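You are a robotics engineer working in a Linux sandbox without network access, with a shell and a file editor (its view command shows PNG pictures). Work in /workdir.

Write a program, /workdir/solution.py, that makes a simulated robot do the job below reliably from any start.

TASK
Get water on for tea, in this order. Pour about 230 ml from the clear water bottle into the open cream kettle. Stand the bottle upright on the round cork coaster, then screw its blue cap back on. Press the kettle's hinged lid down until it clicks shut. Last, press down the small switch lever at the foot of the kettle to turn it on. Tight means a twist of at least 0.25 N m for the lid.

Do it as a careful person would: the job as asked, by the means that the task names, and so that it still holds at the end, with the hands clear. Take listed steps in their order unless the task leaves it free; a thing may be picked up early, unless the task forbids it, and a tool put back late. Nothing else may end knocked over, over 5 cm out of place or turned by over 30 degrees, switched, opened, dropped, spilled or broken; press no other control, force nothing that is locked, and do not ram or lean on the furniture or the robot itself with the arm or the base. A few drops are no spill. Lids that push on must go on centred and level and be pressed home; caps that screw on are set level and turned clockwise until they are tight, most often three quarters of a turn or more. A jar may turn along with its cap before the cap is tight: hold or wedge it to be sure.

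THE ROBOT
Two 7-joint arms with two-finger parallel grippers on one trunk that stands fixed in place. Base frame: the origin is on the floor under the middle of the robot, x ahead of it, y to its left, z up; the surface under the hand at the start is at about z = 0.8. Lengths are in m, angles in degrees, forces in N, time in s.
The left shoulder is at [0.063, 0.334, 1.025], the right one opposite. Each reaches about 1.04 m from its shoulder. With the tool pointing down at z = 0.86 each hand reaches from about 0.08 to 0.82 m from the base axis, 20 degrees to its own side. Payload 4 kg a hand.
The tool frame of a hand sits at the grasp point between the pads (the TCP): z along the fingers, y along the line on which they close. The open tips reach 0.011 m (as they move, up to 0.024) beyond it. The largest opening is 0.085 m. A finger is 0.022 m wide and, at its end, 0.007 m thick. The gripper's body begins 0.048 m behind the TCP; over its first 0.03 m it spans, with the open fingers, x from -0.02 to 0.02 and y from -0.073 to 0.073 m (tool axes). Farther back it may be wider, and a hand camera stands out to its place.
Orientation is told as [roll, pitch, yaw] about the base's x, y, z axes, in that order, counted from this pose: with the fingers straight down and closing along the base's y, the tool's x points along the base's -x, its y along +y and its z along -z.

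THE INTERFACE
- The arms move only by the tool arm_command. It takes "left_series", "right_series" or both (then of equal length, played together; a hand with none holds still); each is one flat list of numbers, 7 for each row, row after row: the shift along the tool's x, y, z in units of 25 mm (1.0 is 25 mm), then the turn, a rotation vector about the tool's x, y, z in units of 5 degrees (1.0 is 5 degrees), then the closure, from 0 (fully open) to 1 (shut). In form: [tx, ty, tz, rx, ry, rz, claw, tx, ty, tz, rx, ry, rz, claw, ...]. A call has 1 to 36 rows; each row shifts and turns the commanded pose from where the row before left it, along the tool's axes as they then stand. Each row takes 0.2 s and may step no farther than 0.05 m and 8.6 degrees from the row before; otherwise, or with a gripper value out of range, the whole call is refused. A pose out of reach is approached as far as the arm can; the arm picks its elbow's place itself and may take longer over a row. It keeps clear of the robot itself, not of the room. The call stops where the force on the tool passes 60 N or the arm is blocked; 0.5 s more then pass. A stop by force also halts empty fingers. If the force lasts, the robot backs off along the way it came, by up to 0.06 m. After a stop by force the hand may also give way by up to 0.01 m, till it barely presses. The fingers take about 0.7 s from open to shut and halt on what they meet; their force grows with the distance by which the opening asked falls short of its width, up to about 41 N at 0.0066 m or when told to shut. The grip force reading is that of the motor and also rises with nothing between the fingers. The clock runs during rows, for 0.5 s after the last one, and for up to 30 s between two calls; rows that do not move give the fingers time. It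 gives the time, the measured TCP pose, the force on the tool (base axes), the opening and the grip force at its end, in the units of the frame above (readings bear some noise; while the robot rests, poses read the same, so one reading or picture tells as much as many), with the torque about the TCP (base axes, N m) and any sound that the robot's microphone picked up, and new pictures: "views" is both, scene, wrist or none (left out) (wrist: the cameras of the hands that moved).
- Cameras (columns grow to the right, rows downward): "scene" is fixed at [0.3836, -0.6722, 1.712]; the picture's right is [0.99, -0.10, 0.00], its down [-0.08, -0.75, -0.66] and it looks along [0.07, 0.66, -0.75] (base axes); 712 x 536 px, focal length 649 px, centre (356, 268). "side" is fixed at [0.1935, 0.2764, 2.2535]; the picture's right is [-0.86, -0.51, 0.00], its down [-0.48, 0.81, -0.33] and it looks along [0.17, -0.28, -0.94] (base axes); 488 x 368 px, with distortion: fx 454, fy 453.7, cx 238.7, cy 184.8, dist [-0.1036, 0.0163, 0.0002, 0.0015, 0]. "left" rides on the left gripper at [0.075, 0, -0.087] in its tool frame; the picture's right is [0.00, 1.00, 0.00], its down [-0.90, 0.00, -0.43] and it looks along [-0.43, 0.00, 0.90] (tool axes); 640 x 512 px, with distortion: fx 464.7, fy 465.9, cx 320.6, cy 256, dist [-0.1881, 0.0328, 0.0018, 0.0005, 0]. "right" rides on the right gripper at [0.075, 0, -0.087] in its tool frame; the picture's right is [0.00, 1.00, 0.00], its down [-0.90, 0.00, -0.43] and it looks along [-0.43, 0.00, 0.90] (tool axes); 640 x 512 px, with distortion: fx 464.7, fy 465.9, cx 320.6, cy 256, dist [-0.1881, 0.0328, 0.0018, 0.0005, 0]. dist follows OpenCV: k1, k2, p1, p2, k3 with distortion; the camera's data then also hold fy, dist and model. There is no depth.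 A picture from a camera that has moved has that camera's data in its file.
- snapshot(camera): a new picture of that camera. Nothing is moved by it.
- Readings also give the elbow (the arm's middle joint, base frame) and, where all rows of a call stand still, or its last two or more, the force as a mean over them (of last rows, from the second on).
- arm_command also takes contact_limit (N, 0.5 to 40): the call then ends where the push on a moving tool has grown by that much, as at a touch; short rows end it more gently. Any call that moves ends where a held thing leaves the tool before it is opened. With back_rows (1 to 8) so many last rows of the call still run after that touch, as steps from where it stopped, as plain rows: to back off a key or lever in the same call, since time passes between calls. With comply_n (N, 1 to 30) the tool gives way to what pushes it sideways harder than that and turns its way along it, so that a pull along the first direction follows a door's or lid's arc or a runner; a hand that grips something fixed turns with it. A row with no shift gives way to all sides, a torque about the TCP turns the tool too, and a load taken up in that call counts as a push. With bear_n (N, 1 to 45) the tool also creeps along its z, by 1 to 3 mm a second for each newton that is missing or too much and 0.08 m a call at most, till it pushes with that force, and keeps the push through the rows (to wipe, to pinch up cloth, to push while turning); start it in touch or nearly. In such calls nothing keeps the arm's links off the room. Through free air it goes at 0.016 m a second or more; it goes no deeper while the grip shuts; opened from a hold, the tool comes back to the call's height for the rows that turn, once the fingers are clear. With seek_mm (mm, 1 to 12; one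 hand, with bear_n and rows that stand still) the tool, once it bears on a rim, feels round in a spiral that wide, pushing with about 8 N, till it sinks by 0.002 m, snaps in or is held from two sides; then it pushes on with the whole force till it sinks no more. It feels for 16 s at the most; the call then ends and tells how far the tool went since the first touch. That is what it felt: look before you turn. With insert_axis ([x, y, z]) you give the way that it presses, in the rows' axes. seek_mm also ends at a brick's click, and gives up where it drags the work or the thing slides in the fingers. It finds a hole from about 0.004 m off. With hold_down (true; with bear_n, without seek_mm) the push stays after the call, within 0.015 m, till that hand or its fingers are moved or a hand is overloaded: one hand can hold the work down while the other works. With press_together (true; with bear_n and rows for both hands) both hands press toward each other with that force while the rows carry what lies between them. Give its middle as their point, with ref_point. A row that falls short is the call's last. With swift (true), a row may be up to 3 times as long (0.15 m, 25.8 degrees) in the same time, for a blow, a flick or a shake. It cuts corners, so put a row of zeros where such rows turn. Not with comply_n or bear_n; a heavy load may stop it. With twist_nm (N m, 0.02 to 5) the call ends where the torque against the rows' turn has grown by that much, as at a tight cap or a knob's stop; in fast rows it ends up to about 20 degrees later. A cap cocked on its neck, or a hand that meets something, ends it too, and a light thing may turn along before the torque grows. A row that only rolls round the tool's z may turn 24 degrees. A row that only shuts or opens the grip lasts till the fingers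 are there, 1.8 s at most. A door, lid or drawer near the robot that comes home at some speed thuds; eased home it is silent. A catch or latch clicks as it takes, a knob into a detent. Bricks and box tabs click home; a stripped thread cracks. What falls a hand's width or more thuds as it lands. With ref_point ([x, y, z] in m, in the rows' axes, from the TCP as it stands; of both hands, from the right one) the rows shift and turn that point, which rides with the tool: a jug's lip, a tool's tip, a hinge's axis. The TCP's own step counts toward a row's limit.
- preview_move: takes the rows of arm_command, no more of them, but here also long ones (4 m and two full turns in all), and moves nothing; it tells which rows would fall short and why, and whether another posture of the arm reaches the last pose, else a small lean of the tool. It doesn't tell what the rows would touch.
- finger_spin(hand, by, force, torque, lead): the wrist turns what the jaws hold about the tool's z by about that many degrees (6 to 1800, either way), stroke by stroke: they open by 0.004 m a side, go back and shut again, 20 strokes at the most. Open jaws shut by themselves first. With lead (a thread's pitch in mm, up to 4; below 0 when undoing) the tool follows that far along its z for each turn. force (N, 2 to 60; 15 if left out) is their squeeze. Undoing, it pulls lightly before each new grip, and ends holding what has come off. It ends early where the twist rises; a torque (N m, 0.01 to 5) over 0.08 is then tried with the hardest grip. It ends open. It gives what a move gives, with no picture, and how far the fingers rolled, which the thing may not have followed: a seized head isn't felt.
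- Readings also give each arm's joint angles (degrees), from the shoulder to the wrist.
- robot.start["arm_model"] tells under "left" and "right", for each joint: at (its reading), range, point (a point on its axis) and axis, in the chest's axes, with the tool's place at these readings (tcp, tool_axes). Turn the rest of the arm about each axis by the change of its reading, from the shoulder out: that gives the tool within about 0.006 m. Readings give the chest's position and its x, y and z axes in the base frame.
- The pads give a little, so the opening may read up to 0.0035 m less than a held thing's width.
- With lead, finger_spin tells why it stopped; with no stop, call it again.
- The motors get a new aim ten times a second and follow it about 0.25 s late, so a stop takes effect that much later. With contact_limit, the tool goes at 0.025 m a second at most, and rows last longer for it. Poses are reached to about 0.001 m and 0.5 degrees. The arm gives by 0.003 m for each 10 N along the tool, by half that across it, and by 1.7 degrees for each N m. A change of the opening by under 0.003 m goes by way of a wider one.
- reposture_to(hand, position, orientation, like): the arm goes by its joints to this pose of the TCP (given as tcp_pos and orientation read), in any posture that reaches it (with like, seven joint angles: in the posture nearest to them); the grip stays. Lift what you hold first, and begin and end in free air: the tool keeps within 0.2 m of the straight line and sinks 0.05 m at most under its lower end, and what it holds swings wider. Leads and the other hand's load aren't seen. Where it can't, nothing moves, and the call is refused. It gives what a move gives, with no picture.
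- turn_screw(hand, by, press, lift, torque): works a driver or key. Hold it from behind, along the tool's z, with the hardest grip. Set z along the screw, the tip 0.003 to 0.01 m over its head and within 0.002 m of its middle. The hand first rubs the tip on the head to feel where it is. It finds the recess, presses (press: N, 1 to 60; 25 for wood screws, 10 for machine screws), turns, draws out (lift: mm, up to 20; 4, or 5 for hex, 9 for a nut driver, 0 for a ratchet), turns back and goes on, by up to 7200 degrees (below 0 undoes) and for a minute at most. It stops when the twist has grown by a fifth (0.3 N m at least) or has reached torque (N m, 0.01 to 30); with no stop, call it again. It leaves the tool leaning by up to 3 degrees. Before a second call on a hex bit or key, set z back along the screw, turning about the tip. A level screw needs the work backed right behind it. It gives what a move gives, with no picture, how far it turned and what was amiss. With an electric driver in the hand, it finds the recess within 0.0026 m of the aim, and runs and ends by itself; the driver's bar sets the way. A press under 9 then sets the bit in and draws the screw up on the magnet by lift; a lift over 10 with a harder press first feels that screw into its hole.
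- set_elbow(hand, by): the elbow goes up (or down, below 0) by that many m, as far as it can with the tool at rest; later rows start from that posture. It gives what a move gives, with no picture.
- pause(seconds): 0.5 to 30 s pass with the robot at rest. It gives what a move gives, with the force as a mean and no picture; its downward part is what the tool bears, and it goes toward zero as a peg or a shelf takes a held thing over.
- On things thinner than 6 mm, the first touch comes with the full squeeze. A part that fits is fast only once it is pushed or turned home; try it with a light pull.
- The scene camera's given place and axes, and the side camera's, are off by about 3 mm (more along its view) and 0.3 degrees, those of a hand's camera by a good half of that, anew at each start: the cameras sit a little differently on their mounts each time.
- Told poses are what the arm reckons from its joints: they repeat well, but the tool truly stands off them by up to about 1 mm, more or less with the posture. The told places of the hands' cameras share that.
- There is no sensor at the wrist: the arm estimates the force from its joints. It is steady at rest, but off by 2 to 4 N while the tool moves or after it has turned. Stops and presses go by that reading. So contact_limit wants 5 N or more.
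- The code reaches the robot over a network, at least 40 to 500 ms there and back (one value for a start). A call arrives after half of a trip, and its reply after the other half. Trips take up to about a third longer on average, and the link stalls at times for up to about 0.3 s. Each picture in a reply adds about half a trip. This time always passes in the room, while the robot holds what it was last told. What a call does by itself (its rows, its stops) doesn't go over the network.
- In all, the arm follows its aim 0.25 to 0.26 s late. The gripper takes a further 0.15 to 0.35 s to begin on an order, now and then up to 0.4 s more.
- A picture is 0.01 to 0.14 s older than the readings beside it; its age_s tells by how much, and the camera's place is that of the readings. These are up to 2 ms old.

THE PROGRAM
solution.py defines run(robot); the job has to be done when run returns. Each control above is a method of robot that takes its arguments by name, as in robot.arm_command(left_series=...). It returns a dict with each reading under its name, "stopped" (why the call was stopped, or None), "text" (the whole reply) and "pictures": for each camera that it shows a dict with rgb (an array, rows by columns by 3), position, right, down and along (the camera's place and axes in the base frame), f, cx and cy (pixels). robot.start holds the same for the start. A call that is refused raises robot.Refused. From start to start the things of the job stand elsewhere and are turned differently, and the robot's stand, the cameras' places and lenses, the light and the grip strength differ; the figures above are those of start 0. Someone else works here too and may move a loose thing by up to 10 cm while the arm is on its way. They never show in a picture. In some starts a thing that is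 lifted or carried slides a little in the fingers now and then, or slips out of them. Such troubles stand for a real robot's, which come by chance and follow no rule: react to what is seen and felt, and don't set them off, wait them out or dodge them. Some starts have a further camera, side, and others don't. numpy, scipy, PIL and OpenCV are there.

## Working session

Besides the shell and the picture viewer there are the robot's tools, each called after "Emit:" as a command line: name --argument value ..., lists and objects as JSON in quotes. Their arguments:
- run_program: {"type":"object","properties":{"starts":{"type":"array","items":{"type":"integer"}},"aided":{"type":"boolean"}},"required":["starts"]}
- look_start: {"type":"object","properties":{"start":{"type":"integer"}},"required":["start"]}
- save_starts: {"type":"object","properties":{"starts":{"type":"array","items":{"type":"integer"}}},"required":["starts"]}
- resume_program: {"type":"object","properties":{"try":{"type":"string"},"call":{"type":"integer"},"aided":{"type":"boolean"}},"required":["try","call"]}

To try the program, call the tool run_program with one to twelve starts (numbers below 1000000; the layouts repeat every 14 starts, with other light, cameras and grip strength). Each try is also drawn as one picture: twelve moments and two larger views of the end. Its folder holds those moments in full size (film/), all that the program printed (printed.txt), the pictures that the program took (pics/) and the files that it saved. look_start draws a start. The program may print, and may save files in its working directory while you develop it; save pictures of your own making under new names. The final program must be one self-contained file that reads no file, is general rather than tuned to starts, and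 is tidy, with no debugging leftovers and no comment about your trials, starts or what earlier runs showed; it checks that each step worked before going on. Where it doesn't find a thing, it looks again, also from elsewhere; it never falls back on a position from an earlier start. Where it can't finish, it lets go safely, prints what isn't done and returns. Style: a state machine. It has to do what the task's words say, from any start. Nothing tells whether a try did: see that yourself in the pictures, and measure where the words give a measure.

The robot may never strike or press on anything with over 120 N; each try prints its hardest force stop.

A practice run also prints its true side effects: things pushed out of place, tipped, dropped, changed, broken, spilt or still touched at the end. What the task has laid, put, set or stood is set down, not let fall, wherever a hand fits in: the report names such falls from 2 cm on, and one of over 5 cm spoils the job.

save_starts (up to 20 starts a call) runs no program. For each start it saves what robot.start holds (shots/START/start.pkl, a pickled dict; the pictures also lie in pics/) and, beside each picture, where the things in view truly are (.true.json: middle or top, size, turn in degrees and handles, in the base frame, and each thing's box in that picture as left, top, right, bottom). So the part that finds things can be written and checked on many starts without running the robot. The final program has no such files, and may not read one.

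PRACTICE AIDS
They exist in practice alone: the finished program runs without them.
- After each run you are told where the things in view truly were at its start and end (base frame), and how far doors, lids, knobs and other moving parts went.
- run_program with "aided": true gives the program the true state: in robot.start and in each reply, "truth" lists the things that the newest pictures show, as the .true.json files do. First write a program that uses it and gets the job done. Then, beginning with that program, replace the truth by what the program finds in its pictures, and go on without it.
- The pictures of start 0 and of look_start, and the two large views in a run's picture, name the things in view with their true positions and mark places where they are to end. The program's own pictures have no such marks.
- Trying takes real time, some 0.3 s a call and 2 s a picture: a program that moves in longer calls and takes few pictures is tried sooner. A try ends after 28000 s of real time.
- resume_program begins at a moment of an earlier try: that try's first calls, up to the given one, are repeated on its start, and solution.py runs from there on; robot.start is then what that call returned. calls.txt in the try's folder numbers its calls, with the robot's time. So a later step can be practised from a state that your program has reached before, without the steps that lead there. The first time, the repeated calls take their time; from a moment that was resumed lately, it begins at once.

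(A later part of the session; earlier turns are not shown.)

```bash
cd /workdir; cat dev/src/f_job.py
```

```text
# ---------------------------------------------------------------- the job

SHUT, OPEN, CAP_OPEN = 1.0, 0.0, 0.42
FINGERTIP, FINGERTIP_EDGE = np.array([0.0, 0.0, 0.024]), np.array([-0.011, 0.0, 0.024])
PRESS_DIP, CAPPING_HEADING, CARRY_Z = 62, 90, 1.13
BOTTLE_IN_HAND = np.vstack([hand_spheres(0.06), [(*LOW_GRASP.on_axis(z), 0.033) for z in np.arange(0.015, 0.17, 0.02)]])
CAREFULLY = {"step": 0.02, "swing": 4.0}
FEELING = {"step": 0.015, "swing": 4.0, "contact_limit": 12}
SAFE_SLIDE = 0.012   # after a longer one the bottle is set down and gripped anew
ATTEMPTS = 4


class State(Enum):
    START = "start"
    SURVEY = "survey"
    TAKE_BOTTLE = "take_bottle"
    POUR = "pour"
    STAND_BOTTLE = "stand_bottle"
    TAKE_CAP = "take_cap"
    SET_CAP = "set_cap"
    SCREW_CAP = "screw_cap"
    SHUT_LID = "shut_lid"
    SWITCH_ON = "switch_on"
    RECOVER = "recover"
    GIVE_UP = "give_up"


STEPS = {State.POUR: "pour the water",
         State.STAND_BOTTLE: "stand the bottle on the coaster",
         State.SCREW_CAP: "screw the cap on",
         State.SHUT_LID: "shut the lid",
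         State.SWITCH_ON: "switch the kettle on"}


class Job:
    """The states of the job. Each does one step, checks it and returns the next state."""

    def __init__(self, robot):
        self.robot = robot
        self.left, self.right = Hand(robot, "left"), Hand(robot, "right")
        self.done, self.setbacks = set(), Counter()
        self.clutter = self.bottle = self.cap = self.coaster = None
        self.kettle = self.kettle_heading = self.lid_is_open = None
        self.full_ml = self.slant = self.grasp = self.grip_height = self.grip_width = None
        self.cap_in_hand = self.cap_heading = None
        self.cap_is_in_thread = False

    def run(self, state=State.START):
        while state:
            try:
                state = getattr(self, state.value)()
            except (Setback, self.robot.Refused) as setback:
                print(f"{state.value}: {setback}")
                self.setbacks[state] += 1
                state = State.RECOVER if self.setbacks[state] < ATTEMPTS else State.GIVE_UP

    def next_state(self, *finished):
        self.done.update(finished)
        step = next((step for step in STEPS if step not in self.done), None)
        if step in (State.POUR, State.STAND_BOTTLE) and not self.holds_bottle():
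            return State.TAKE_BOTTLE
        return State.TAKE_CAP if step is State.SCREW_CAP else step

    # ---- shared means

    def ranked(self, ways, spheres, preferred):
        """The keys of the passable ways: by their room, and with like room, by nearness to the preferred key."""
        room = {key: self.clutter.clearance(way, spheres) for key, way in ways.items()}
        return sorted((key for key in ways if room[key] > -0.01),
                      key=lambda key: (-min(room[key] // 0.004, 3), abs(key - preferred)))

    def set_out(self, hand, ways, opening, preferred, sequel):
        """Takes an empty hand to the start of the best of these ways, and tells which that is."""
        keys = self.ranked(ways, hand_spheres(opening), preferred)[:8]
        for least in (0.3, -0.5):
            for key in keys:
                if hand.set_out(ways[key] + sequel(key), least):
                    return key
        raise Setback(f"the {hand.side} hand has no way there")

    def carrying_way(self, ways, preferred, sequel=lambda last: []):
        """The key of the best of these ways for the held bottle."""
        hand = self.right
        keys = self.ranked(ways, BOTTLE_IN_HAND, preferred)[:4]
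        require(keys, "there is no room for the bottle")
        ease = {key: hand.arm.ease(hand.joints, [hand.pose, *ways[key], *sequel(ways[key][-1])]) for key in keys}
        return max(keys, key=lambda key: min(ease[key], 0.3))

    def holds_bottle(self):
        return self.right.closure == SHUT and self.right.opening > 0.015

    def holds_cap(self):
        return self.left.closure == SHUT and self.left.opening > 0.008

    # ---- survey

    def start(self):
        self.left.go_home(withdraw=False)
        self.right.go_home(withdraw=False)
        return State.SURVEY

    def sweep(self, hand, first_y):
        """A row of views of the table; after each survey that failed, from other places."""
        other = self.setbacks[State.SURVEY]
        views = []
        for i in range(5):
            place = [0.35 + 0.05 * (i % 2), first_y - (0.1 * i + 0.025 * other) * hand.outward, 1.34 - 0.015 * other]
            hand.move(camera_pose(place, -5 * (i + 1) * hand.outward, 64.5 - 7 * (i % 2)))
            views.append(hand.look())
        hand.move(hand.home)
        return views

    def survey(self):
        sweeps = [self.sweep(self.right, -0.36), self.sweep(self.left, 0.44)]
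        views = sweeps[0] + sweeps[1]
        self.clutter = Clutter(map_clutter(sweeps))
        self.kettle, self.kettle_heading, self.lid_is_open = find_kettle(views, TABLE_MIDDLE, TABLE_REACH)
        require(self.lid_is_open or State.POUR in self.done, "the kettle is not open")
        if State.SCREW_CAP not in self.done:
            self.cap = spot(cap_shape, views, 0, 0.004, 1, 0.67, "the cap")
            self.bottle = spot(ring_shape, views, RING_HEIGHT + COASTER_HEIGHT / 2, 0.003, 2, 0.27, "the bottle")
            if self.coaster is None or apart(self.bottle, self.coaster) > COASTER_RADIUS + BOTTLE_RADIUS / 2:
                self.coaster = spot(coaster_shape, views, 0, 0.006, 1, 0.45, "the coaster")
            self.bottle[2] += COASTER_HEIGHT * (apart(self.bottle, self.coaster) < COASTER_RADIUS)
            if apart(self.bottle, self.coaster) > ON_COASTER + 0.008:
                self.done.discard(State.STAND_BOTTLE)
            self.clutter.remove(self.bottle, BOTTLE_RADIUS + 0.016, BOTTLE_HEIGHT + 0.02)
            self.clutter.remove(self.cap, CAP_RADIUS + 0.012, 0.05)
        return self.next_state()

    # ---- the bottle

    def close_on_bottle(self, eye, grasps, headings, preferred, sequel):
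        """The right hand comes up to the bottle and grips it, guided by the camera of the hand given as its eye.

        Takes the lowest of the grasps for which there is room. Returns the views, in the frame of the bottle's foot.
        """
        hand = self.right
        aside = np.zeros(3) if eye is hand else np.array([0, -0.22, 0])

        def way(grasp, heading):
            start, axes = grasp.pose(self.bottle, heading, 0.15)
            return [(on_lane(start) + aside, axes), (start + 0.1 * UP, axes), (start, axes),
                    grasp.pose(self.bottle, heading)]

        def merit(grasp):
            room = max(self.clutter.clearance(way(grasp, heading), hand_spheres(0.085)) for heading in headings)
            return min(room, 0) - 0.3 * grasp.height

        hand.grip(OPEN)
        self.grasp = max(grasps, key=merit)
        ways = {heading: way(self.grasp, heading) for heading in headings}
        heading = self.set_out(hand, ways, 0.085, preferred, sequel)
        hand.move(*ways[heading][1:3])
        views = []
        for back in (0.07, 0.02, 0):
            view = eye.look()
            seen = find_bottle(view, self.bottle, 0.03)
            require(apart(seen, self.bottle) < 0.02, "the bottle is no longer where it was")
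            self.bottle = seen
            views.append(view.in_frame(seen, np.eye(3)))
            hand.move(self.grasp.pose(seen, heading, back), within=0.002, **FEELING)
        self.grip_width, self.grip_height = hand.grip(SHUT), self.grasp.height
        require(0.052 < self.grip_width < 0.068, "the fingers did not close on the bottle")
        return views

    def look_at_held_bottle(self, may_have_slid=np.inf):
        """Notes how the bottle has turned about the pads and slid between them, and gives the view."""
        hand = self.right
        require(hand.opening > self.grip_width - 0.004, "the bottle has slipped")
        view, pivot = hand.look(), self.grasp.on_axis(self.grasp.height)
        for _ in range(2):
            self.grasp = Grasp.by_axis(find_held_ring(view.in_frame(*hand.pose), self.grasp.dip), pivot)
        require(self.grasp.height < self.grip_height + may_have_slid, "the bottle has slid down in the fingers")
        return view

    def water_left(self, expected):
        """Gauges the water in the held bottle. Its surface also shows the bottle's axis better than the pads do."""
        hand, view = self.right, self.look_at_held_bottle()
        ring, surface = (self.grasp.on_axis(height) for height in (RING_HEIGHT, height_of(expected)))
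        seen = find(water_shape, [view], hand.in_room(surface), (0.015, 0.015, 0.025), 0.001, 0.48, "the low water")
        self.grasp = Grasp.by_axis(ring, hand.in_tool(seen))
        return volume_below(RING_HEIGHT - np.linalg.norm(hand.in_room(ring) - seen))

    def take_bottle(self):
        hand = self.right

        def lifting(heading):
            return [self.grasp.pose(self.bottle + height * UP - back * level(heading), heading)
                    for height, back in ((0.02, 0.003), (0.15, 0.015), (CARRY_Z - TABLE_Z - self.grasp.height, 0.12))]

        def sequel(heading):
            way = lifting(heading) + ([] if State.POUR in self.done else self.pouring(-25, 0, 45, 90, 45, 0))
            way += self.way_to(self.coaster, 50, way[-1][0])
            return way + self.leaving(way[-1])

        grasps = [LOW_GRASP._replace(height=LOW_GRASP.height + rise) for rise in (0, 0.01, 0.02)]
        views = self.close_on_bottle(hand, grasps, range(-30, 65, 5), 15, sequel)
        if self.full_ml is None:
            surface = find(water_shape, views[:2], (LABEL_TOP + 0.03) * UP, (0, 0, 0.03), 0.001, 0.3, "the water")
            self.full_ml = volume_below(surface[2])
        way = lifting(heading_of(hand.axes[:, 2]))
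        ring = find_held_ring(hand.look().in_frame(*hand.pose), self.grasp.dip)
        self.grasp = Grasp.by_axis(ring, ring - UP @ hand.axes)
        self.grip_height = self.grasp.height
        hand.move(way[0], step=0.005)
        self.look_at_held_bottle(SAFE_SLIDE)
        hand.move(*way[1:], **CAREFULLY)
        self.look_at_held_bottle(SAFE_SLIDE)
        return self.next_state()

    def pouring(self, slant, *tilts):
        """Poses that tilt the bottle toward the kettle, at a slant to its spout, the mouth over it once water runs.

        At first the camera faces the kettle. Then the fingers lie along the tilt's axis, so that the bottle's
        weight cannot turn it between the pads.
        """
        poses = []
        for tilt in tilts:
            heading = self.kettle_heading - 180 + np.interp(tilt, [0, 45], [-15, slant])
            place, axes = self.grasp.pose(-BOTTLE_HEIGHT * UP, heading + np.interp(tilt, [0, 45], [75, 90]))
            back = np.interp(tilt, [0, 45, 65], [0.17, 0.06, 0.018])
            height = KETTLE_HEIGHT + np.interp(tilt, [0, 45, 70, 88], [0.215, 0.165, 0.12, 0.1])
            tipped = turn(level(heading + 90), tilt)
            poses.append((self.kettle - back * level(heading) + height * UP + tipped @ place, tipped @ axes))
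        return poses

    def tip_back(self):
        """Rights a tilted bottle along the way by which it was tilted."""
        hand = self.right
        tilt = math.degrees(math.asin(min(abs(hand.axes[2, 1]), 1)))
        if tilt > 3:
            hand.move(*self.pouring(self.slant, *(less for less in (70, 65, 45, 20, 0) if less < tilt)), **CAREFULLY)

    def pour(self):
        """Tilts the bottle to where just the rest stays in it, so that pouring once more adds nothing."""
        hand, rest = self.right, self.full_ml - POUR_ML
        ways = {slant: self.pouring(slant, 0, 20, 45, 65, 80, 92) for slant in range(-35, 0, 10)}
        self.slant = self.carrying_way(ways, -25)
        hand.move(ways[self.slant][0], **CAREFULLY)
        view = self.look_at_held_bottle(SAFE_SLIDE)
        find(kettle_rim, [view], self.kettle, (0.012, 0.012, 0), 0.003, 0.35, "the kettle's rim",
             turn(UP, self.kettle_heading))
        tilt = tilt_that_keeps(rest)
        hand.move(*self.pouring(self.slant, 20, 45, 55, 65), step=0.02, swing=3.5)
        hand.move(*self.pouring(self.slant, *np.linspace(65, tilt, 6)[1:]), step=0.02, swing=0.6, within=0.002)
        hand.wait(16)
        self.tip_back()
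        hand.wait(1)
        require(self.water_left(rest) < rest + 30 or self.setbacks[State.POUR] > 1, "too little has been poured")
        return self.next_state(State.POUR)

    def way_to(self, foot, heading, start):
        """The way of the held bottle from a place at carrying height to stand with its foot there."""
        place, axes = self.grasp.pose(foot + COASTER_HEIGHT * UP, heading)
        corner = np.array([min(place[0], LANE_X + 0.06), start[1], CARRY_Z])
        return [(corner, aim(heading / 2, self.grasp.dip)), (np.array([*place[:2], CARRY_Z]), axes), (place, axes)]

    def set_bottle_down(self):
        """Feels for the support from a height that allows for the bottle having slid down in the fingers."""
        hand = self.right
        allowance = np.interp(self.grip_width - hand.opening, [0, 0.03], [0.04, 0.1])
        place, axes = self.grasp.pose(self.bottle, heading_of(hand.axes[:, 2]))
        if hand.place[2] > place[2] + allowance + 0.005:
            hand.move((place + allowance * UP, axes), step=0.012, swing=3, within=0.002)
        lowest = self.bottle[2] + self.grip_height - 0.02
        for _ in range(4):
            before = hand.place[2]
            if not hand.touch(min(lowest - before, 0) * UP, 6) or hand.place[2] > before - 0.002:
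                break
        self.let_go_of_bottle()

    @staticmethod
    def leaving(grip):
        """The way of the opened hand off the standing bottle and out to the lane."""
        place, axes = grip
        clear = place - 0.08 * aim(heading_of(axes[:, 2]), LOW_GRASP.dip)[:, 2]
        return [(clear, axes), *way_out(clear, axes)]

    def let_go_of_bottle(self):
        self.right.grip(OPEN)
        self.right.move(self.leaving(self.right.pose)[0], step=0.015)

    def coaster_stays(self):
        seen = find(coaster_shape, [self.left.look()], self.coaster, (0.13, 0.13, 0), 0.006, 0.4, "the coaster")
        shift, self.coaster = apart(seen, self.coaster), seen
        return shift < 0.01

    def bring_over_coaster(self):
        """Carries the bottle to just above the coaster, or tells that the coaster has been moved meanwhile."""
        hand = self.right
        ways = {heading: self.way_to(self.coaster, heading, hand.place) for heading in range(20, 80, 10)}
        heading = self.carrying_way(ways, 50, self.leaving)
        hand.move(*ways[heading][:2], **CAREFULLY)
        if not self.coaster_stays():
            return False
        hand.move(self.grasp.pose(self.coaster + 0.08 * UP, heading), step=0.012)
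        if self.coaster_stays():
            return True
        hand.move(ways[heading][1], **CAREFULLY)
        return False

    def stand_bottle(self):
        hand, eye = self.right, self.left
        require(eye.set_out([looking_at(self.coaster + 0.05 * UP, -50, 50, 0.48)]), "the coaster cannot be watched")
        self.coaster_stays()
        require(any(self.bring_over_coaster() for _ in range(ATTEMPTS)), "the coaster does not stay put")
        self.bottle = self.coaster + COASTER_HEIGHT * UP
        self.set_bottle_down()
        self.bottle = find_bottle(eye.look(), self.bottle, 0.05)
        require(self.coaster_stays() and apart(self.bottle, self.coaster) < ON_COASTER, "the bottle is off the coaster")
        hand.go_home()
        eye.go_home()
        return self.next_state(State.STAND_BOTTLE)

    # ---- the cap

    def take_cap(self):
        hand = self.left
        rim = level(np.arange(0, 360, 10))
        self.clutter.add(np.vstack([self.bottle + BOTTLE_RADIUS * rim + 0.15 * UP,
                                    self.bottle + RING_RADIUS * rim + BOTTLE_HEIGHT * UP]))

        def at(heading, height):
            return self.cap + height * UP, aim(heading, 90)

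        def way(heading):
            front = np.array([LANE_X, self.cap[1], UNDER_SHELF_Z + 0.03])
            return [(front, aim(heading / 2, 90)), at(heading, UNDER_SHELF_Z - TABLE_Z), at(heading, CAP_GRIP_HEIGHT)]

        def sequel(heading):
            return [at(heading, UNDER_SHELF_Z - TABLE_Z), *self.way_of_cap(heading)]

        hand.grip(CAP_OPEN)
        heading = self.set_out(hand, {heading: way(heading) for heading in range(-190, 130, 10)}, 0.05, -120, sequel)
        self.clutter.remove(self.bottle, BOTTLE_RADIUS + 0.002, BOTTLE_HEIGHT + 0.02)
        hand.move(way(heading)[1])
        for height in (0.13, 0.06, CAP_GRIP_HEIGHT, None):
            seen = find(cap_shape, [hand.look()], self.cap, (0.03, 0.03, 0), 0.004, 0.6, "the cap")
            require(apart(seen, self.cap) < 0.012, "the cap is no longer where it was")
            self.cap = seen
            if height or not hand.is_at(at(heading, CAP_GRIP_HEIGHT), 0.002):
                hand.move(at(heading, height or CAP_GRIP_HEIGHT), within=0.0015, **FEELING)
        if not 0.027 < hand.grip(SHUT) < 0.036:
            hand.grip(CAP_OPEN)
            raise Setback("the fingers did not close on the cap")
        self.cap_in_hand, self.cap_heading = hand.in_tool(self.cap), heading
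        hand.move(at(heading, CAP_GRIP_HEIGHT + 0.012), step=0.005)
        hand.move(at(heading, UNDER_SHELF_Z - TABLE_Z), step=0.025)
        require(self.holds_cap(), "the cap did not come along")
        return State.SET_CAP

    def look_at_held_cap(self):
        hand = self.left
        require(self.holds_cap(), "the cap has left the fingers")
        view = hand.look()
        cap = find(cap_shape, [view], hand.in_room(self.cap_in_hand), (0.012, 0.012, 0), 0.002, 0.55, "the held cap")
        self.cap_in_hand = hand.in_tool(cap)
        return view

    def way_of_cap(self, heading):
        """From above the cap's place, with the left hand at that heading, to above the bottle."""
        start, end = (np.array([*place[:2], UNDER_SHELF_Z]) for place in (self.cap, self.bottle))
        return [((start + end) / 2, aim((heading + CAPPING_HEADING) / 2, 90)),
                (end - 0.02 * level(CAPPING_HEADING), aim(CAPPING_HEADING, 90))]

    def hold_bottle(self):
        """The right hand grips the standing bottle and draws it back by what that grip pushed it."""
        hand, eye = self.right, self.left
        self.close_on_bottle(eye, [STEADYING_GRASP], range(30, 75, 5), 50,
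                             lambda heading: self.leaving(self.grasp.pose(self.bottle, heading)))
        pushed = find_bottle(eye.look(), self.bottle, 0.015) - self.bottle
        hand.move((hand.place - pushed * self.grasp.height / RING_HEIGHT, hand.axes), within=0.001)

    def lower_cap(self, place):
        """Lowers the held cap toward a place till it touches."""
        hand, axes = self.left, aim(CAPPING_HEADING, 90)
        hand.move((place + 0.012 * UP - axes @ self.cap_in_hand, axes), step=0.01, within=0.001)
        require(hand.touch(-0.028 * UP, 5), "the cap did not touch the neck")

    def cap_over_lip(self):
        return self.left.in_room(self.cap_in_hand)[2] - self.bottle[2] - BOTTLE_HEIGHT

    def set_cap(self):
        """A picture gives the line of sight to the held cap; a touch on the lip, off its middle, gives its height."""
        hand = self.left
        hand.move(*self.way_of_cap(self.cap_heading), step=0.025)
        self.hold_bottle()
        self.bottle = find_bottle(self.look_at_held_cap(), self.bottle, 0.015)
        lip, sight = self.bottle + BOTTLE_HEIGHT * UP, self.cap_in_hand - CAMERA_MOUNT
        self.lower_cap(lip + 0.008 * level(CAPPING_HEADING))
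        slid = self.cap_over_lip()
        self.cap_in_hand += sight * slid / sight[2]
        self.lower_cap(lip)
        for feeling_round in ({}, {"seek_mm": 5}):
            if self.cap_over_lip() > -CAP_SINKS:
                hand.hold_still(5, bear_n=8, **feeling_round)
        require(self.holds_cap(), "the cap has left the fingers")
        require(self.cap_over_lip() < -CAP_SINKS, "the cap has not sunk over the neck")
        if abs(slid) > 0.0025:
            hand.grip(CAP_OPEN)
            hand.shift(-slid * UP)
            require(hand.grip(SHUT) > 0.027 and hand.touch(-0.006 * UP, 5), "the cap is not on the neck")
        return State.SCREW_CAP

    def screw_cap(self):
        hand, turned, is_tight = self.left, 0, False
        self.cap_is_in_thread = True
        while not is_tight and turned < 1000:
            reply = hand.order("finger_spin", hand="left", by=360, force=20, torque=CAP_TORQUE, lead=CAP_LEAD)
            is_tight = "torque" in (reply["stopped"] or "")
            require(is_tight or not reply["stopped"], f"the turning was stopped: {reply['stopped']}")
            turned += abs(reply["fingers rolled"]) if is_tight else 360
        require(is_tight, "the cap does not get tight")
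        require(turned > 170, "the cap is cocked")
        self.cap_is_in_thread = False
        hand.grip(CAP_OPEN)
        hand.shift((UNDER_SHELF_Z - hand.place[2]) * UP)
        require(is_capped(hand.look(), self.bottle), "the cap is not on the bottle")
        self.done.add(State.SCREW_CAP)
        self.let_go_of_bottle()
        hand.go_home()
        self.right.go_home()
        return self.next_state()

    # ---- the kettle

    def of_kettle(self, point):
        return self.kettle + turn(UP, self.kettle_heading) @ point

    def look_at_kettle(self):
        hand, views = self.right, []
        hand.grip(OPEN)
        for heading in (25, -5):
            hand.move(looking_at(self.kettle + 0.1 * UP, heading, 62, 0.45))
            views.append(hand.look())
        self.kettle, self.kettle_heading, self.lid_is_open = find_kettle(views, self.kettle, (0.12, 0.12, 0))

    def shut_lid(self):
        """The shut fingers push the lid over from behind, then press on its knob."""
        hand = self.right
        self.look_at_kettle()

        def behind_lid(slant, angle, gap):
            axes = aim(self.kettle_heading + slant, PRESS_DIP)
            return self.of_kettle(LID_HINGE + turn([0, -1, 0], angle) @ [0.107, 0, gap]) - axes @ FINGERTIP, axes

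        def way(slant):
            start, axes = behind_lid(slant, LID_OPEN, 0.045)
            return [(on_lane(start), axes), (np.array([*start[:2], LANE_Z - 0.02]), axes), (start, axes)]

        def push(slant):
            return [behind_lid(slant, angle, 0.012 if angle > 30 else 0.02) for angle in (LID_OPEN, 70, 55, 40, 25, 12)]

        hand.grip(SHUT)
        clicks = hand.clicks
        slant = self.set_out(hand, {slant: way(slant) for slant in (-20, -40, -60)}, 0, -40, push)
        hand.move(*way(slant)[1:])
        hand.move(*push(slant), step=0.008, swing=3)
        for force in (10, 20):
            hand.move((self.of_kettle(LID_KNOB + 0.012 * UP) - hand.axes @ FINGERTIP_EDGE, hand.axes), step=0.01)
            require(hand.touch(-0.025 * UP, force), "the lid's knob was not felt")
            if hand.clicks > clicks:
                break
        hand.shift(0.04 * UP)
        require(hand.clicks > clicks or not self.lid_is_open, "the lid did not click")
        hand.go_home()
        self.look_at_kettle()
        require(not self.lid_is_open, "the lid is still open")
        return self.next_state(State.SHUT_LID)

    def switch_on(self):
        hand = self.right
        paddle = self.of_kettle(SWITCH_RADIUS * level(SWITCH_HEADING) + SWITCH_HEIGHT * UP)
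        axes = aim(self.kettle_heading + SWITCH_HEADING - 155, PRESS_DIP)

        def above(height):
            return paddle + height * UP - axes @ FINGERTIP_EDGE, axes

        watch = (above(0.27)[0] - 0.03 * level(heading_of(axes[:, 2])), axes)
        hand.grip(SHUT)
        require(hand.set_out([(np.array([*watch[0][:2], 1.15]), axes), watch, above(0)]), "the switch is out of reach")
        hand.move(watch)
        if not is_lit(hand.look(), paddle):
            hand.move(above(0.05), above(0.008), step=0.02, within=0.002)
            hand.touch(-0.02 * UP, 8)
            hand.move(above(0.05), watch)
            require(is_lit(hand.look(), paddle), "the switch's lamp is not lit")
        self.done.add(State.SWITCH_ON)
        hand.go_home()
        return self.next_state()

    # ---- setbacks

    def unscrew_cap(self):
        hand = self.left
        self.cap_is_in_thread = False
        hand.order("finger_spin", hand="left", by=-540, force=20, torque=2 * CAP_TORQUE, lead=-CAP_LEAD)
        hand.grip(SHUT)
        if hand.touch(0.015 * UP, 10):
            hand.grip(CAP_OPEN)

    def put_bottle_back(self):
        hand = self.right
        self.tip_back()
        if apart(hand.place, self.bottle) > 0.03:
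            hand.shift(max(CARRY_Z - hand.place[2], 0) * UP)
            ways = {heading: self.way_to(self.bottle, heading, hand.place) for heading in range(-20, 80, 10)}
            hand.move(*ways[self.carrying_way(ways, 15)][:2], **CAREFULLY)
        self.set_bottle_down()

    def put_cap_back(self):
        hand, axes = self.left, aim(self.cap_heading, 90)
        above = np.array([*self.cap[:2], UNDER_SHELF_Z])
        way = [(on_lane(above), axes), (np.array([*on_lane(above)[:2], UNDER_SHELF_Z + 0.02]), axes), (above, axes),
               (self.cap + (CAP_GRIP_HEIGHT + 0.015) * UP, axes)]
        require(hand.set_out(way), "the left hand has no way back")
        hand.move(*way[1:])
        hand.touch(-0.02 * UP, 6)
        hand.grip(CAP_OPEN)

    def clear_hands(self):
        """Sets down whatever is held and takes both hands home, empty."""
        if self.cap_is_in_thread:
            self.unscrew_cap()
        self.left.go_home()
        if self.holds_bottle():
            self.put_bottle_back()
        self.right.go_home()
        if self.holds_cap():
            self.put_cap_back()
            self.left.go_home()
        for hand in (self.left, self.right):
            hand.grip(OPEN)

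    def recover(self):
        self.clear_hands()
        return State.SURVEY

    def give_up(self):
        try:
            self.clear_hands()
        except (Setback, self.robot.Refused) as setback:
            print(f"The hands could not be cleared: {setback}")
        print("Not done:", "; ".join(words for step, words in STEPS.items() if step not in self.done) or "nothing")
        return None


def run(robot):
    Job(robot).run()
```

```bash
cd /workdir; for s in 54 57 58 61 62 64; do echo "######## $s"; sed -n '/== take_bottle/,/== take_cap/p' runs/032_start$s/log.txt | grep -E "==|look_at_held|TRUE|water_left|near_ring|SETBACK|FAULT" | cut -c1-170 | head -60; done
```

```text
######## 54
== take_bottle after call 24 cpu 32 full None
      TRUE ahead 5 left 1 up -9 tilt 0 handdip 34.6
    search near_ring_shape [0.0018 0.0001 0.0172] fit 1.00 d [ 1.8  0.1 17.2]
      TRUE ahead 5 left 1 up -27 tilt 1 handdip 35.1
    search near_ring_shape [ 0.0023 -0.0002 -0.002 ] fit 1.00 d [ 2.3 -0.2 -2. ]
    search near_ring_shape [ 0.0023 -0.0002 -0.002 ] fit 1.00 d [ 2.3 -0.2 -2. ]
!! SETBACK take_bottle the bottle has slid down in the fingers
== recover after call 41 cpu 34 full 403.3747806950001
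== survey after call 50 cpu 34 full 403.3747806950001
== take_bottle after call 72 cpu 64 full 403.3747806950001
      TRUE ahead 3 left 1 up -9 tilt 0 handdip 34.9
    search near_ring_shape [-0.     -0.0004  0.0166] fit 1.00 d [-0.  -0.4 16.6]
      TRUE ahead 2 left 1 up -9 tilt 0 handdip 35.0
    search near_ring_shape [-0.0003 -0.0005  0.0168] fit 1.00 d [-0.3 -0.5 16.8]
    search near_ring_shape [-0.0003 -0.0005  0.0169] fit 1.00 d [-0.3 -0.5 16.9]
    look_at_held_bottle dip 35.1 h 116.1 short 3.8 slid -0.3
      TRUE ahead 3 left 1 up -10 tilt 0 handdip 35.0
    search near_ring_shape [ 0.0001 -0.0006  0.0166] fit 1.00 d [ 0.1 -0.6 16.6]
    search near_ring_shape [-0.     -0.0006  0.0166] fit 1.00 d [-0.  -0.6 16.6]
    look_at_held_bottle dip 34.9 h 116.4 short 3.8 slid 0.0
== pour after call 87 cpu 66 full 403.3747806950001
      TRUE ahead 2 left 1 up -9 tilt 0 handdip 34.7
    search near_ring_shape [-0.001  -0.0009  0.017 ] fit 1.00 d [-1.  -0.9 17. ]
    search near_ring_shape [-0.0007 -0.0009  0.0171] fit 1.00 d [-0.7 -0.9 17.1]
    look_at_held_bottle dip 35.4 h 116.0 short 3.8 slid -0.4
      TRUE ahead 4 left 1 up -10 tilt 1 handdip 35.6
    search near_ring_shape [-0.0004 -0.0006  0.0171] fit 1.00 d [-0.4 -0.6 17.1]
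    search near_ring_shape [-0.0005 -0.0006  0.0171] fit 1.00 d [-0.5 -0.6 17.1]
    look_at_held_bottle dip 35.3 h 116.0 short 3.8 slid -0.4
    water_left ('179 ml, gone 224', 'dip 35.5 h 116.0 short 4.2')
== stand_bottle after call 101 cpu 68 full 403.3747806950001
######## 57
== take_bottle after call 24 cpu 33 full None
      TRUE ahead 7 left -0 up -9 tilt 0 handdip 34.9
    search near_ring_shape [0.004  0.0004 0.0143] fit 1.00 d [ 4.   0.4 14.3]
      TRUE ahead 7 left 1 up -37 tilt 0 handdip 34.9
    search near_ring_shape [ 0.0034  0.0012 -0.0156] fit 1.00 d [  3.4   1.2 -15.6]
    search near_ring_shape [ 0.0031  0.0012 -0.0152] fit 1.00 d [  3.1   1.2 -15.2]
    look_at_held_bottle dip 35.7 h 148.3 short 7.9 slid 29.6
      TRUE ahead 7 left 0 up -37 tilt 0 handdip 35.2
    search near_ring_shape [ 0.0035  0.0009 -0.0153] fit 1.00 d [  3.5   0.9 -15.3]
    search near_ring_shape [ 0.0035  0.0008 -0.0146] fit 1.00 d [  3.5   0.8 -14.6]
    look_at_held_bottle dip 35.4 h 147.6 short 7.9 slid 29.0
== pour after call 42 cpu 36 full 403.3741711347029
      TRUE ahead 6 left -0 up -38 tilt 0 handdip 35.4
    search near_ring_shape [ 0.0014 -0.     -0.0164] fit 1.00 d [  1.4  -0.  -16.4]
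    search near_ring_shape [ 0.0008 -0.     -0.016 ] fit 1.00 d [  0.8  -0.  -16. ]
    look_at_held_bottle dip 37.6 h 149.3 short 7.9 slid 30.6
      TRUE ahead 3 left -0 up -39 tilt 1 handdip 37.6
    search near_ring_shape [-0.0025  0.0004 -0.0158] fit 0.97 d [ -2.5   0.4 -15.8]
    search near_ring_shape [-0.0033  0.0004 -0.0151] fit 0.97 d [ -3.3   0.4 -15.1]
    look_at_held_bottle dip 41.0 h 148.9 short 7.9 slid 30.2
    water_left ('161 ml, gone 243', 'dip 36.6 h 148.4 short 3.8')
== stand_bottle after call 56 cpu 37 full 403.3741711347029
######## 58
== take_bottle after call 24 cpu 33 full None
      TRUE ahead 6 left -0 up -8 tilt 0 handdip 34.8
    search near_ring_shape [0.0027 0.0006 0.0148] fit 1.00 d [ 2.7  0.6 14.8]
      TRUE ahead 4 left -1 up -17 tilt 11 handdip 35.2
    search near_ring_shape [ 0.0193 -0.      0.0057] fit 1.00 d [19.3 -0.   5.7]
    search near_ring_shape [ 0.0155 -0.0001  0.0088] fit 0.93 d [15.5 -0.1  8.8]
    look_at_held_bottle dip 23.7 h 125.2 short 6.3 slid 7.1
      TRUE ahead 4 left -0 up -18 tilt 11 handdip 34.9
    search near_ring_shape [0.0173 0.0004 0.0073] fit 0.92 d [17.3  0.4  7.3]
    search near_ring_shape [0.0169 0.0004 0.0075] fit 0.91 d [16.9  0.4  7.5]
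    look_at_held_bottle dip 22.6 h 126.2 short 6.3 slid 8.1
== pour after call 42 cpu 35 full 403.37478069500014
      TRUE ahead 7 left -1 up -16 tilt 1 handdip 22.7
    search near_ring_shape [0.0168 0.0001 0.0079] fit 0.97 d [16.8  0.1  7.9]
    search near_ring_shape [0.0168 0.0001 0.0079] fit 0.97 d [16.8  0.1  7.9]
    look_at_held_bottle dip 22.8 h 125.8 short 6.3 slid 7.6
      TRUE ahead 8 left -1 up -16 tilt 2 handdip 22.6
    search near_ring_shape [ 0.0166 -0.0002  0.0079] fit 0.99 d [16.6 -0.2  7.9]
    search near_ring_shape [ 0.0166 -0.0002  0.0079] fit 0.99 d [16.6 -0.2  7.9]
    look_at_held_bottle dip 22.9 h 125.7 short 6.3 slid 7.6
    water_left ('210 ml, gone 193', 'dip 22.6 h 125.7 short 5.9')
!! SETBACK pour too little has been poured
== recover after call 56 cpu 37 full 403.37478069500014
== survey after call 68 cpu 37 full 403.37478069500014
== take_bottle after call 90 cpu 65 full 403.37478069500014
      TRUE ahead 5 left -1 up -9 tilt 0 handdip 34.7
    search near_ring_shape [ 0.0032 -0.0005  0.0137] fit 1.00 d [ 3.2 -0.5 13.7]
      TRUE ahead 6 left 0 up -10 tilt 1 handdip 35.0
    search near_ring_shape [ 0.0035 -0.0002  0.0138] fit 1.00 d [ 3.5 -0.2 13.8]
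    search near_ring_shape [ 0.0034 -0.0002  0.0138] fit 1.00 d [ 3.4 -0.2 13.8]
    look_at_held_bottle dip 34.5 h 119.2 short 6.7 slid -0.1
      TRUE ahead 6 left -0 up -10 tilt 1 handdip 35.3
    search near_ring_shape [ 0.0036 -0.0006  0.0139] fit 1.00 d [ 3.6 -0.6 13.9]
    search near_ring_shape [ 0.0035 -0.0006  0.014 ] fit 1.00 d [ 3.5 -0.6 14. ]
    look_at_held_bottle dip 34.4 h 119.0 short 6.7 slid -0.3
== pour after call 105 cpu 68 full 403.37478069500014
      TRUE ahead 6 left -0 up -11 tilt 0 handdip 34.7
    search near_ring_shape [ 0.0032 -0.0008  0.0133] fit 1.00 d [ 3.2 -0.8 13.3]
    search near_ring_shape [ 0.0033 -0.0008  0.0133] fit 1.00 d [ 3.3 -0.8 13.3]
    look_at_held_bottle dip 34.6 h 119.7 short 6.7 slid 0.4
      TRUE ahead 6 left 0 up -9 tilt 1 handdip 34.4
    search near_ring_shape [ 0.0035 -0.0011  0.0141] fit 1.00 d [ 3.4 -1.1 14.1]
    search near_ring_shape [ 0.0035 -0.0011  0.014 ] fit 1.00 d [ 3.4 -1.1 14. ]
    look_at_held_bottle dip 34.4 h 119.0 short 6.7 slid -0.3
    water_left ('177 ml, gone 226', 'dip 34.8 h 119.0 short 7.2')
== stand_bottle after call 119 cpu 69 full 403.37478069500014
######## 61
== take_bottle after call 24 cpu 33 full None
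      TRUE ahead 7 left 1 up -10 tilt 1 handdip 35.0
    search near_ring_shape [ 0.003  -0.0042  0.0155] fit 1.00 d [ 3.  -4.2 15.5]
      TRUE ahead 9 left 1 up -17 tilt 8 handdip 35.2
    search near_ring_shape [-0.0084 -0.0031  0.0076] fit 0.81 d [-8.4 -3.1  7.6]
    search near_ring_shape [-0.0061 -0.0039 -0.0087] fit 0.52 d [-6.1 -3.9 -8.7]
!! SETBACK take_bottle the bottle has slid down in the fingers
== recover after call 40 cpu 36 full 402.0260918171899
== survey after call 49 cpu 36 full 402.0260918171899
== take_bottle after call 71 cpu 68 full 402.0260918171899
      TRUE ahead 7 left 0 up -10 tilt 1 handdip 34.8
    search near_ring_shape [ 0.0027 -0.0043  0.0158] fit 1.00 d [ 2.7 -4.3 15.8]
      TRUE ahead 6 left 1 up -10 tilt 1 handdip 35.1
    search near_ring_shape [ 0.0026 -0.0043  0.0157] fit 1.00 d [ 2.6 -4.3 15.7]
    search near_ring_shape [ 0.0026 -0.0043  0.0157] fit 1.00 d [ 2.6 -4.3 15.7]
    look_at_held_bottle dip 34.8 h 117.3 short 6.4 slid 0.0
      TRUE ahead 6 left 0 up -10 tilt 1 handdip 35.0
    search near_ring_shape [ 0.0006 -0.0043  0.0155] fit 1.00 d [ 0.6 -4.3 15.5]
    search near_ring_shape [ 0.0011 -0.0043  0.0156] fit 1.00 d [ 1.1 -4.3 15.6]
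    look_at_held_bottle dip 36.1 h 117.5 short 6.4 slid 0.3
== pour after call 86 cpu 72 full 402.0260918171899
      TRUE ahead 6 left 1 up -11 tilt 1 handdip 36.1
    search near_ring_shape [ 0.0017 -0.0037  0.0156] fit 1.00 d [ 1.7 -3.6 15.6]
    search near_ring_shape [ 0.0016 -0.0037  0.0155] fit 1.00 d [ 1.6 -3.6 15.5]
    look_at_held_bottle dip 35.7 h 117.6 short 6.4 slid 0.4
      TRUE ahead 5 left 1 up -11 tilt 0 handdip 35.6
    search near_ring_shape [ 0.0007 -0.0037  0.015 ] fit 1.00 d [ 0.7 -3.6 15. ]
    search near_ring_shape [ 0.0009 -0.0037  0.015 ] fit 1.00 d [ 0.9 -3.6 15. ]
    look_at_held_bottle dip 36.3 h 118.1 short 6.4 slid 0.9
    water_left ('167 ml, gone 235', 'dip 35.5 h 118.0 short 5.3')
== stand_bottle after call 100 cpu 74 full 402.0260918171899
######## 62
== take_bottle after call 24 cpu 32 full None
      TRUE ahead 6 left -1 up -8 tilt 0 handdip 35.0
    search near_ring_shape [ 0.0019 -0.0007  0.0163] fit 1.00 d [ 1.9 -0.7 16.3]
!! SETBACK take_bottle the bottle has slipped
== recover after call 39 cpu 34 full 402.3653575125142
== survey after call 47 cpu 34 full 402.3653575125142
== take_bottle after call 69 cpu 66 full 402.3653575125142
      TRUE ahead 6 left -1 up -9 tilt 0 handdip 34.9
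    search near_ring_shape [ 0.0024 -0.0006  0.0157] fit 1.00 d [ 2.4 -0.6 15.7]
      TRUE ahead 4 left -1 up -31 tilt 0 handdip 34.7
    search near_ring_shape [ 0.001  -0.001  -0.0095] fit 0.82 d [ 1.  -1.  -9.5]
    search near_ring_shape [ 0.0001 -0.0009 -0.0067] fit 0.95 d [ 0.1 -0.9 -6.6]
    look_at_held_bottle dip 36.9 h 139.8 short 6.3 slid 22.5
      TRUE ahead 4 left -1 up -32 tilt 1 handdip 35.3
    search near_ring_shape [-0.0001 -0.0004 -0.0066] fit 1.00 d [-0.1 -0.4 -6.6]
    search near_ring_shape [-0.0001 -0.0004 -0.0066] fit 1.00 d [-0.1 -0.4 -6.6]
    look_at_held_bottle dip 37.0 h 139.7 short 6.3 slid 22.4
== pour after call 84 cpu 68 full 402.3653575125142
      TRUE ahead 3 left -1 up -33 tilt 2 handdip 36.9
    search near_ring_shape [-0.0009  0.0001 -0.0075] fit 0.97 d [-1.   0.1 -7.5]
    search near_ring_shape [-0.0009  0.0001 -0.0077] fit 0.97 d [-1.   0.1 -7.7]
    look_at_held_bottle dip 37.7 h 141.0 short 6.3 slid 23.7
      TRUE ahead -1 left -2 up -33 tilt 2 handdip 38.0
    search near_ring_shape [-0.0044  0.0017 -0.0169] fit 0.80 d [ -4.4   1.7 -16.9]
    search near_ring_shape [-0.0056  0.0016 -0.0136] fit 0.75 d [ -5.6   1.6 -13.6]
    look_at_held_bottle dip 41.7 h 147.5 short 6.3 slid 30.2
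    water_left ('181 ml, gone 221', 'dip 36.1 h 147.2 short 1.1')
== stand_bottle after call 98 cpu 70 full 402.3653575125142
######## 64
== take_bottle after call 24 cpu 33 full None
      TRUE ahead 6 left 0 up -8 tilt 0 handdip 35.0
    search near_ring_shape [ 0.0037 -0.001   0.0156] fit 0.96 d [ 3.6 -1.  15.6]
      TRUE ahead 10 left -0 up -28 tilt 7 handdip 35.6
    search near_ring_shape [-0.0029 -0.0004 -0.0191] fit 0.80 d [ -2.9  -0.4 -19.1]
    search near_ring_shape [-0.0057 -0.0008 -0.0033] fit 0.84 d [-5.7 -0.8 -3.3]
    look_at_held_bottle dip 42.9 h 137.4 short 7.6 slid 20.1
      TRUE ahead 10 left 0 up -28 tilt 8 handdip 34.8
    search near_ring_shape [-0.0062 -0.001  -0.0042] fit 0.91 d [-6.2 -1.  -4.2]
    search near_ring_shape [-0.0061 -0.0009 -0.0036] fit 0.91 d [-6.1 -0.9 -3.6]
    look_at_held_bottle dip 43.2 h 137.9 short 7.6 slid 20.5
== pour after call 42 cpu 37 full 401.3470014808627
      TRUE ahead 6 left 0 up -30 tilt 1 handdip 43.2
    search near_ring_shape [-0.0066 -0.0006 -0.0036] fit 0.86 d [-6.6 -0.6 -3.6]
    search near_ring_shape [-0.0066 -0.0006 -0.0035] fit 0.91 d [-6.6 -0.6 -3.5]
    look_at_held_bottle dip 43.6 h 137.8 short 7.6 slid 20.5
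      TRUE ahead 7 left -0 up -29 tilt 1 handdip 43.8
    search near_ring_shape [-0.0061 -0.0001 -0.007 ] fit 0.74 d [-6.1 -0.1 -7. ]
    search near_ring_shape [-0.0059 -0.0001 -0.0075] fit 0.74 d [-5.9 -0.1 -7.5]
    look_at_held_bottle dip 43.0 h 141.7 short 7.6 slid 24.4
    water_left ('195 ml, gone 207', 'dip 42.4 h 141.6 short 6.9')
== stand_bottle after call 56 cpu 38 full 401.3470014808627
```

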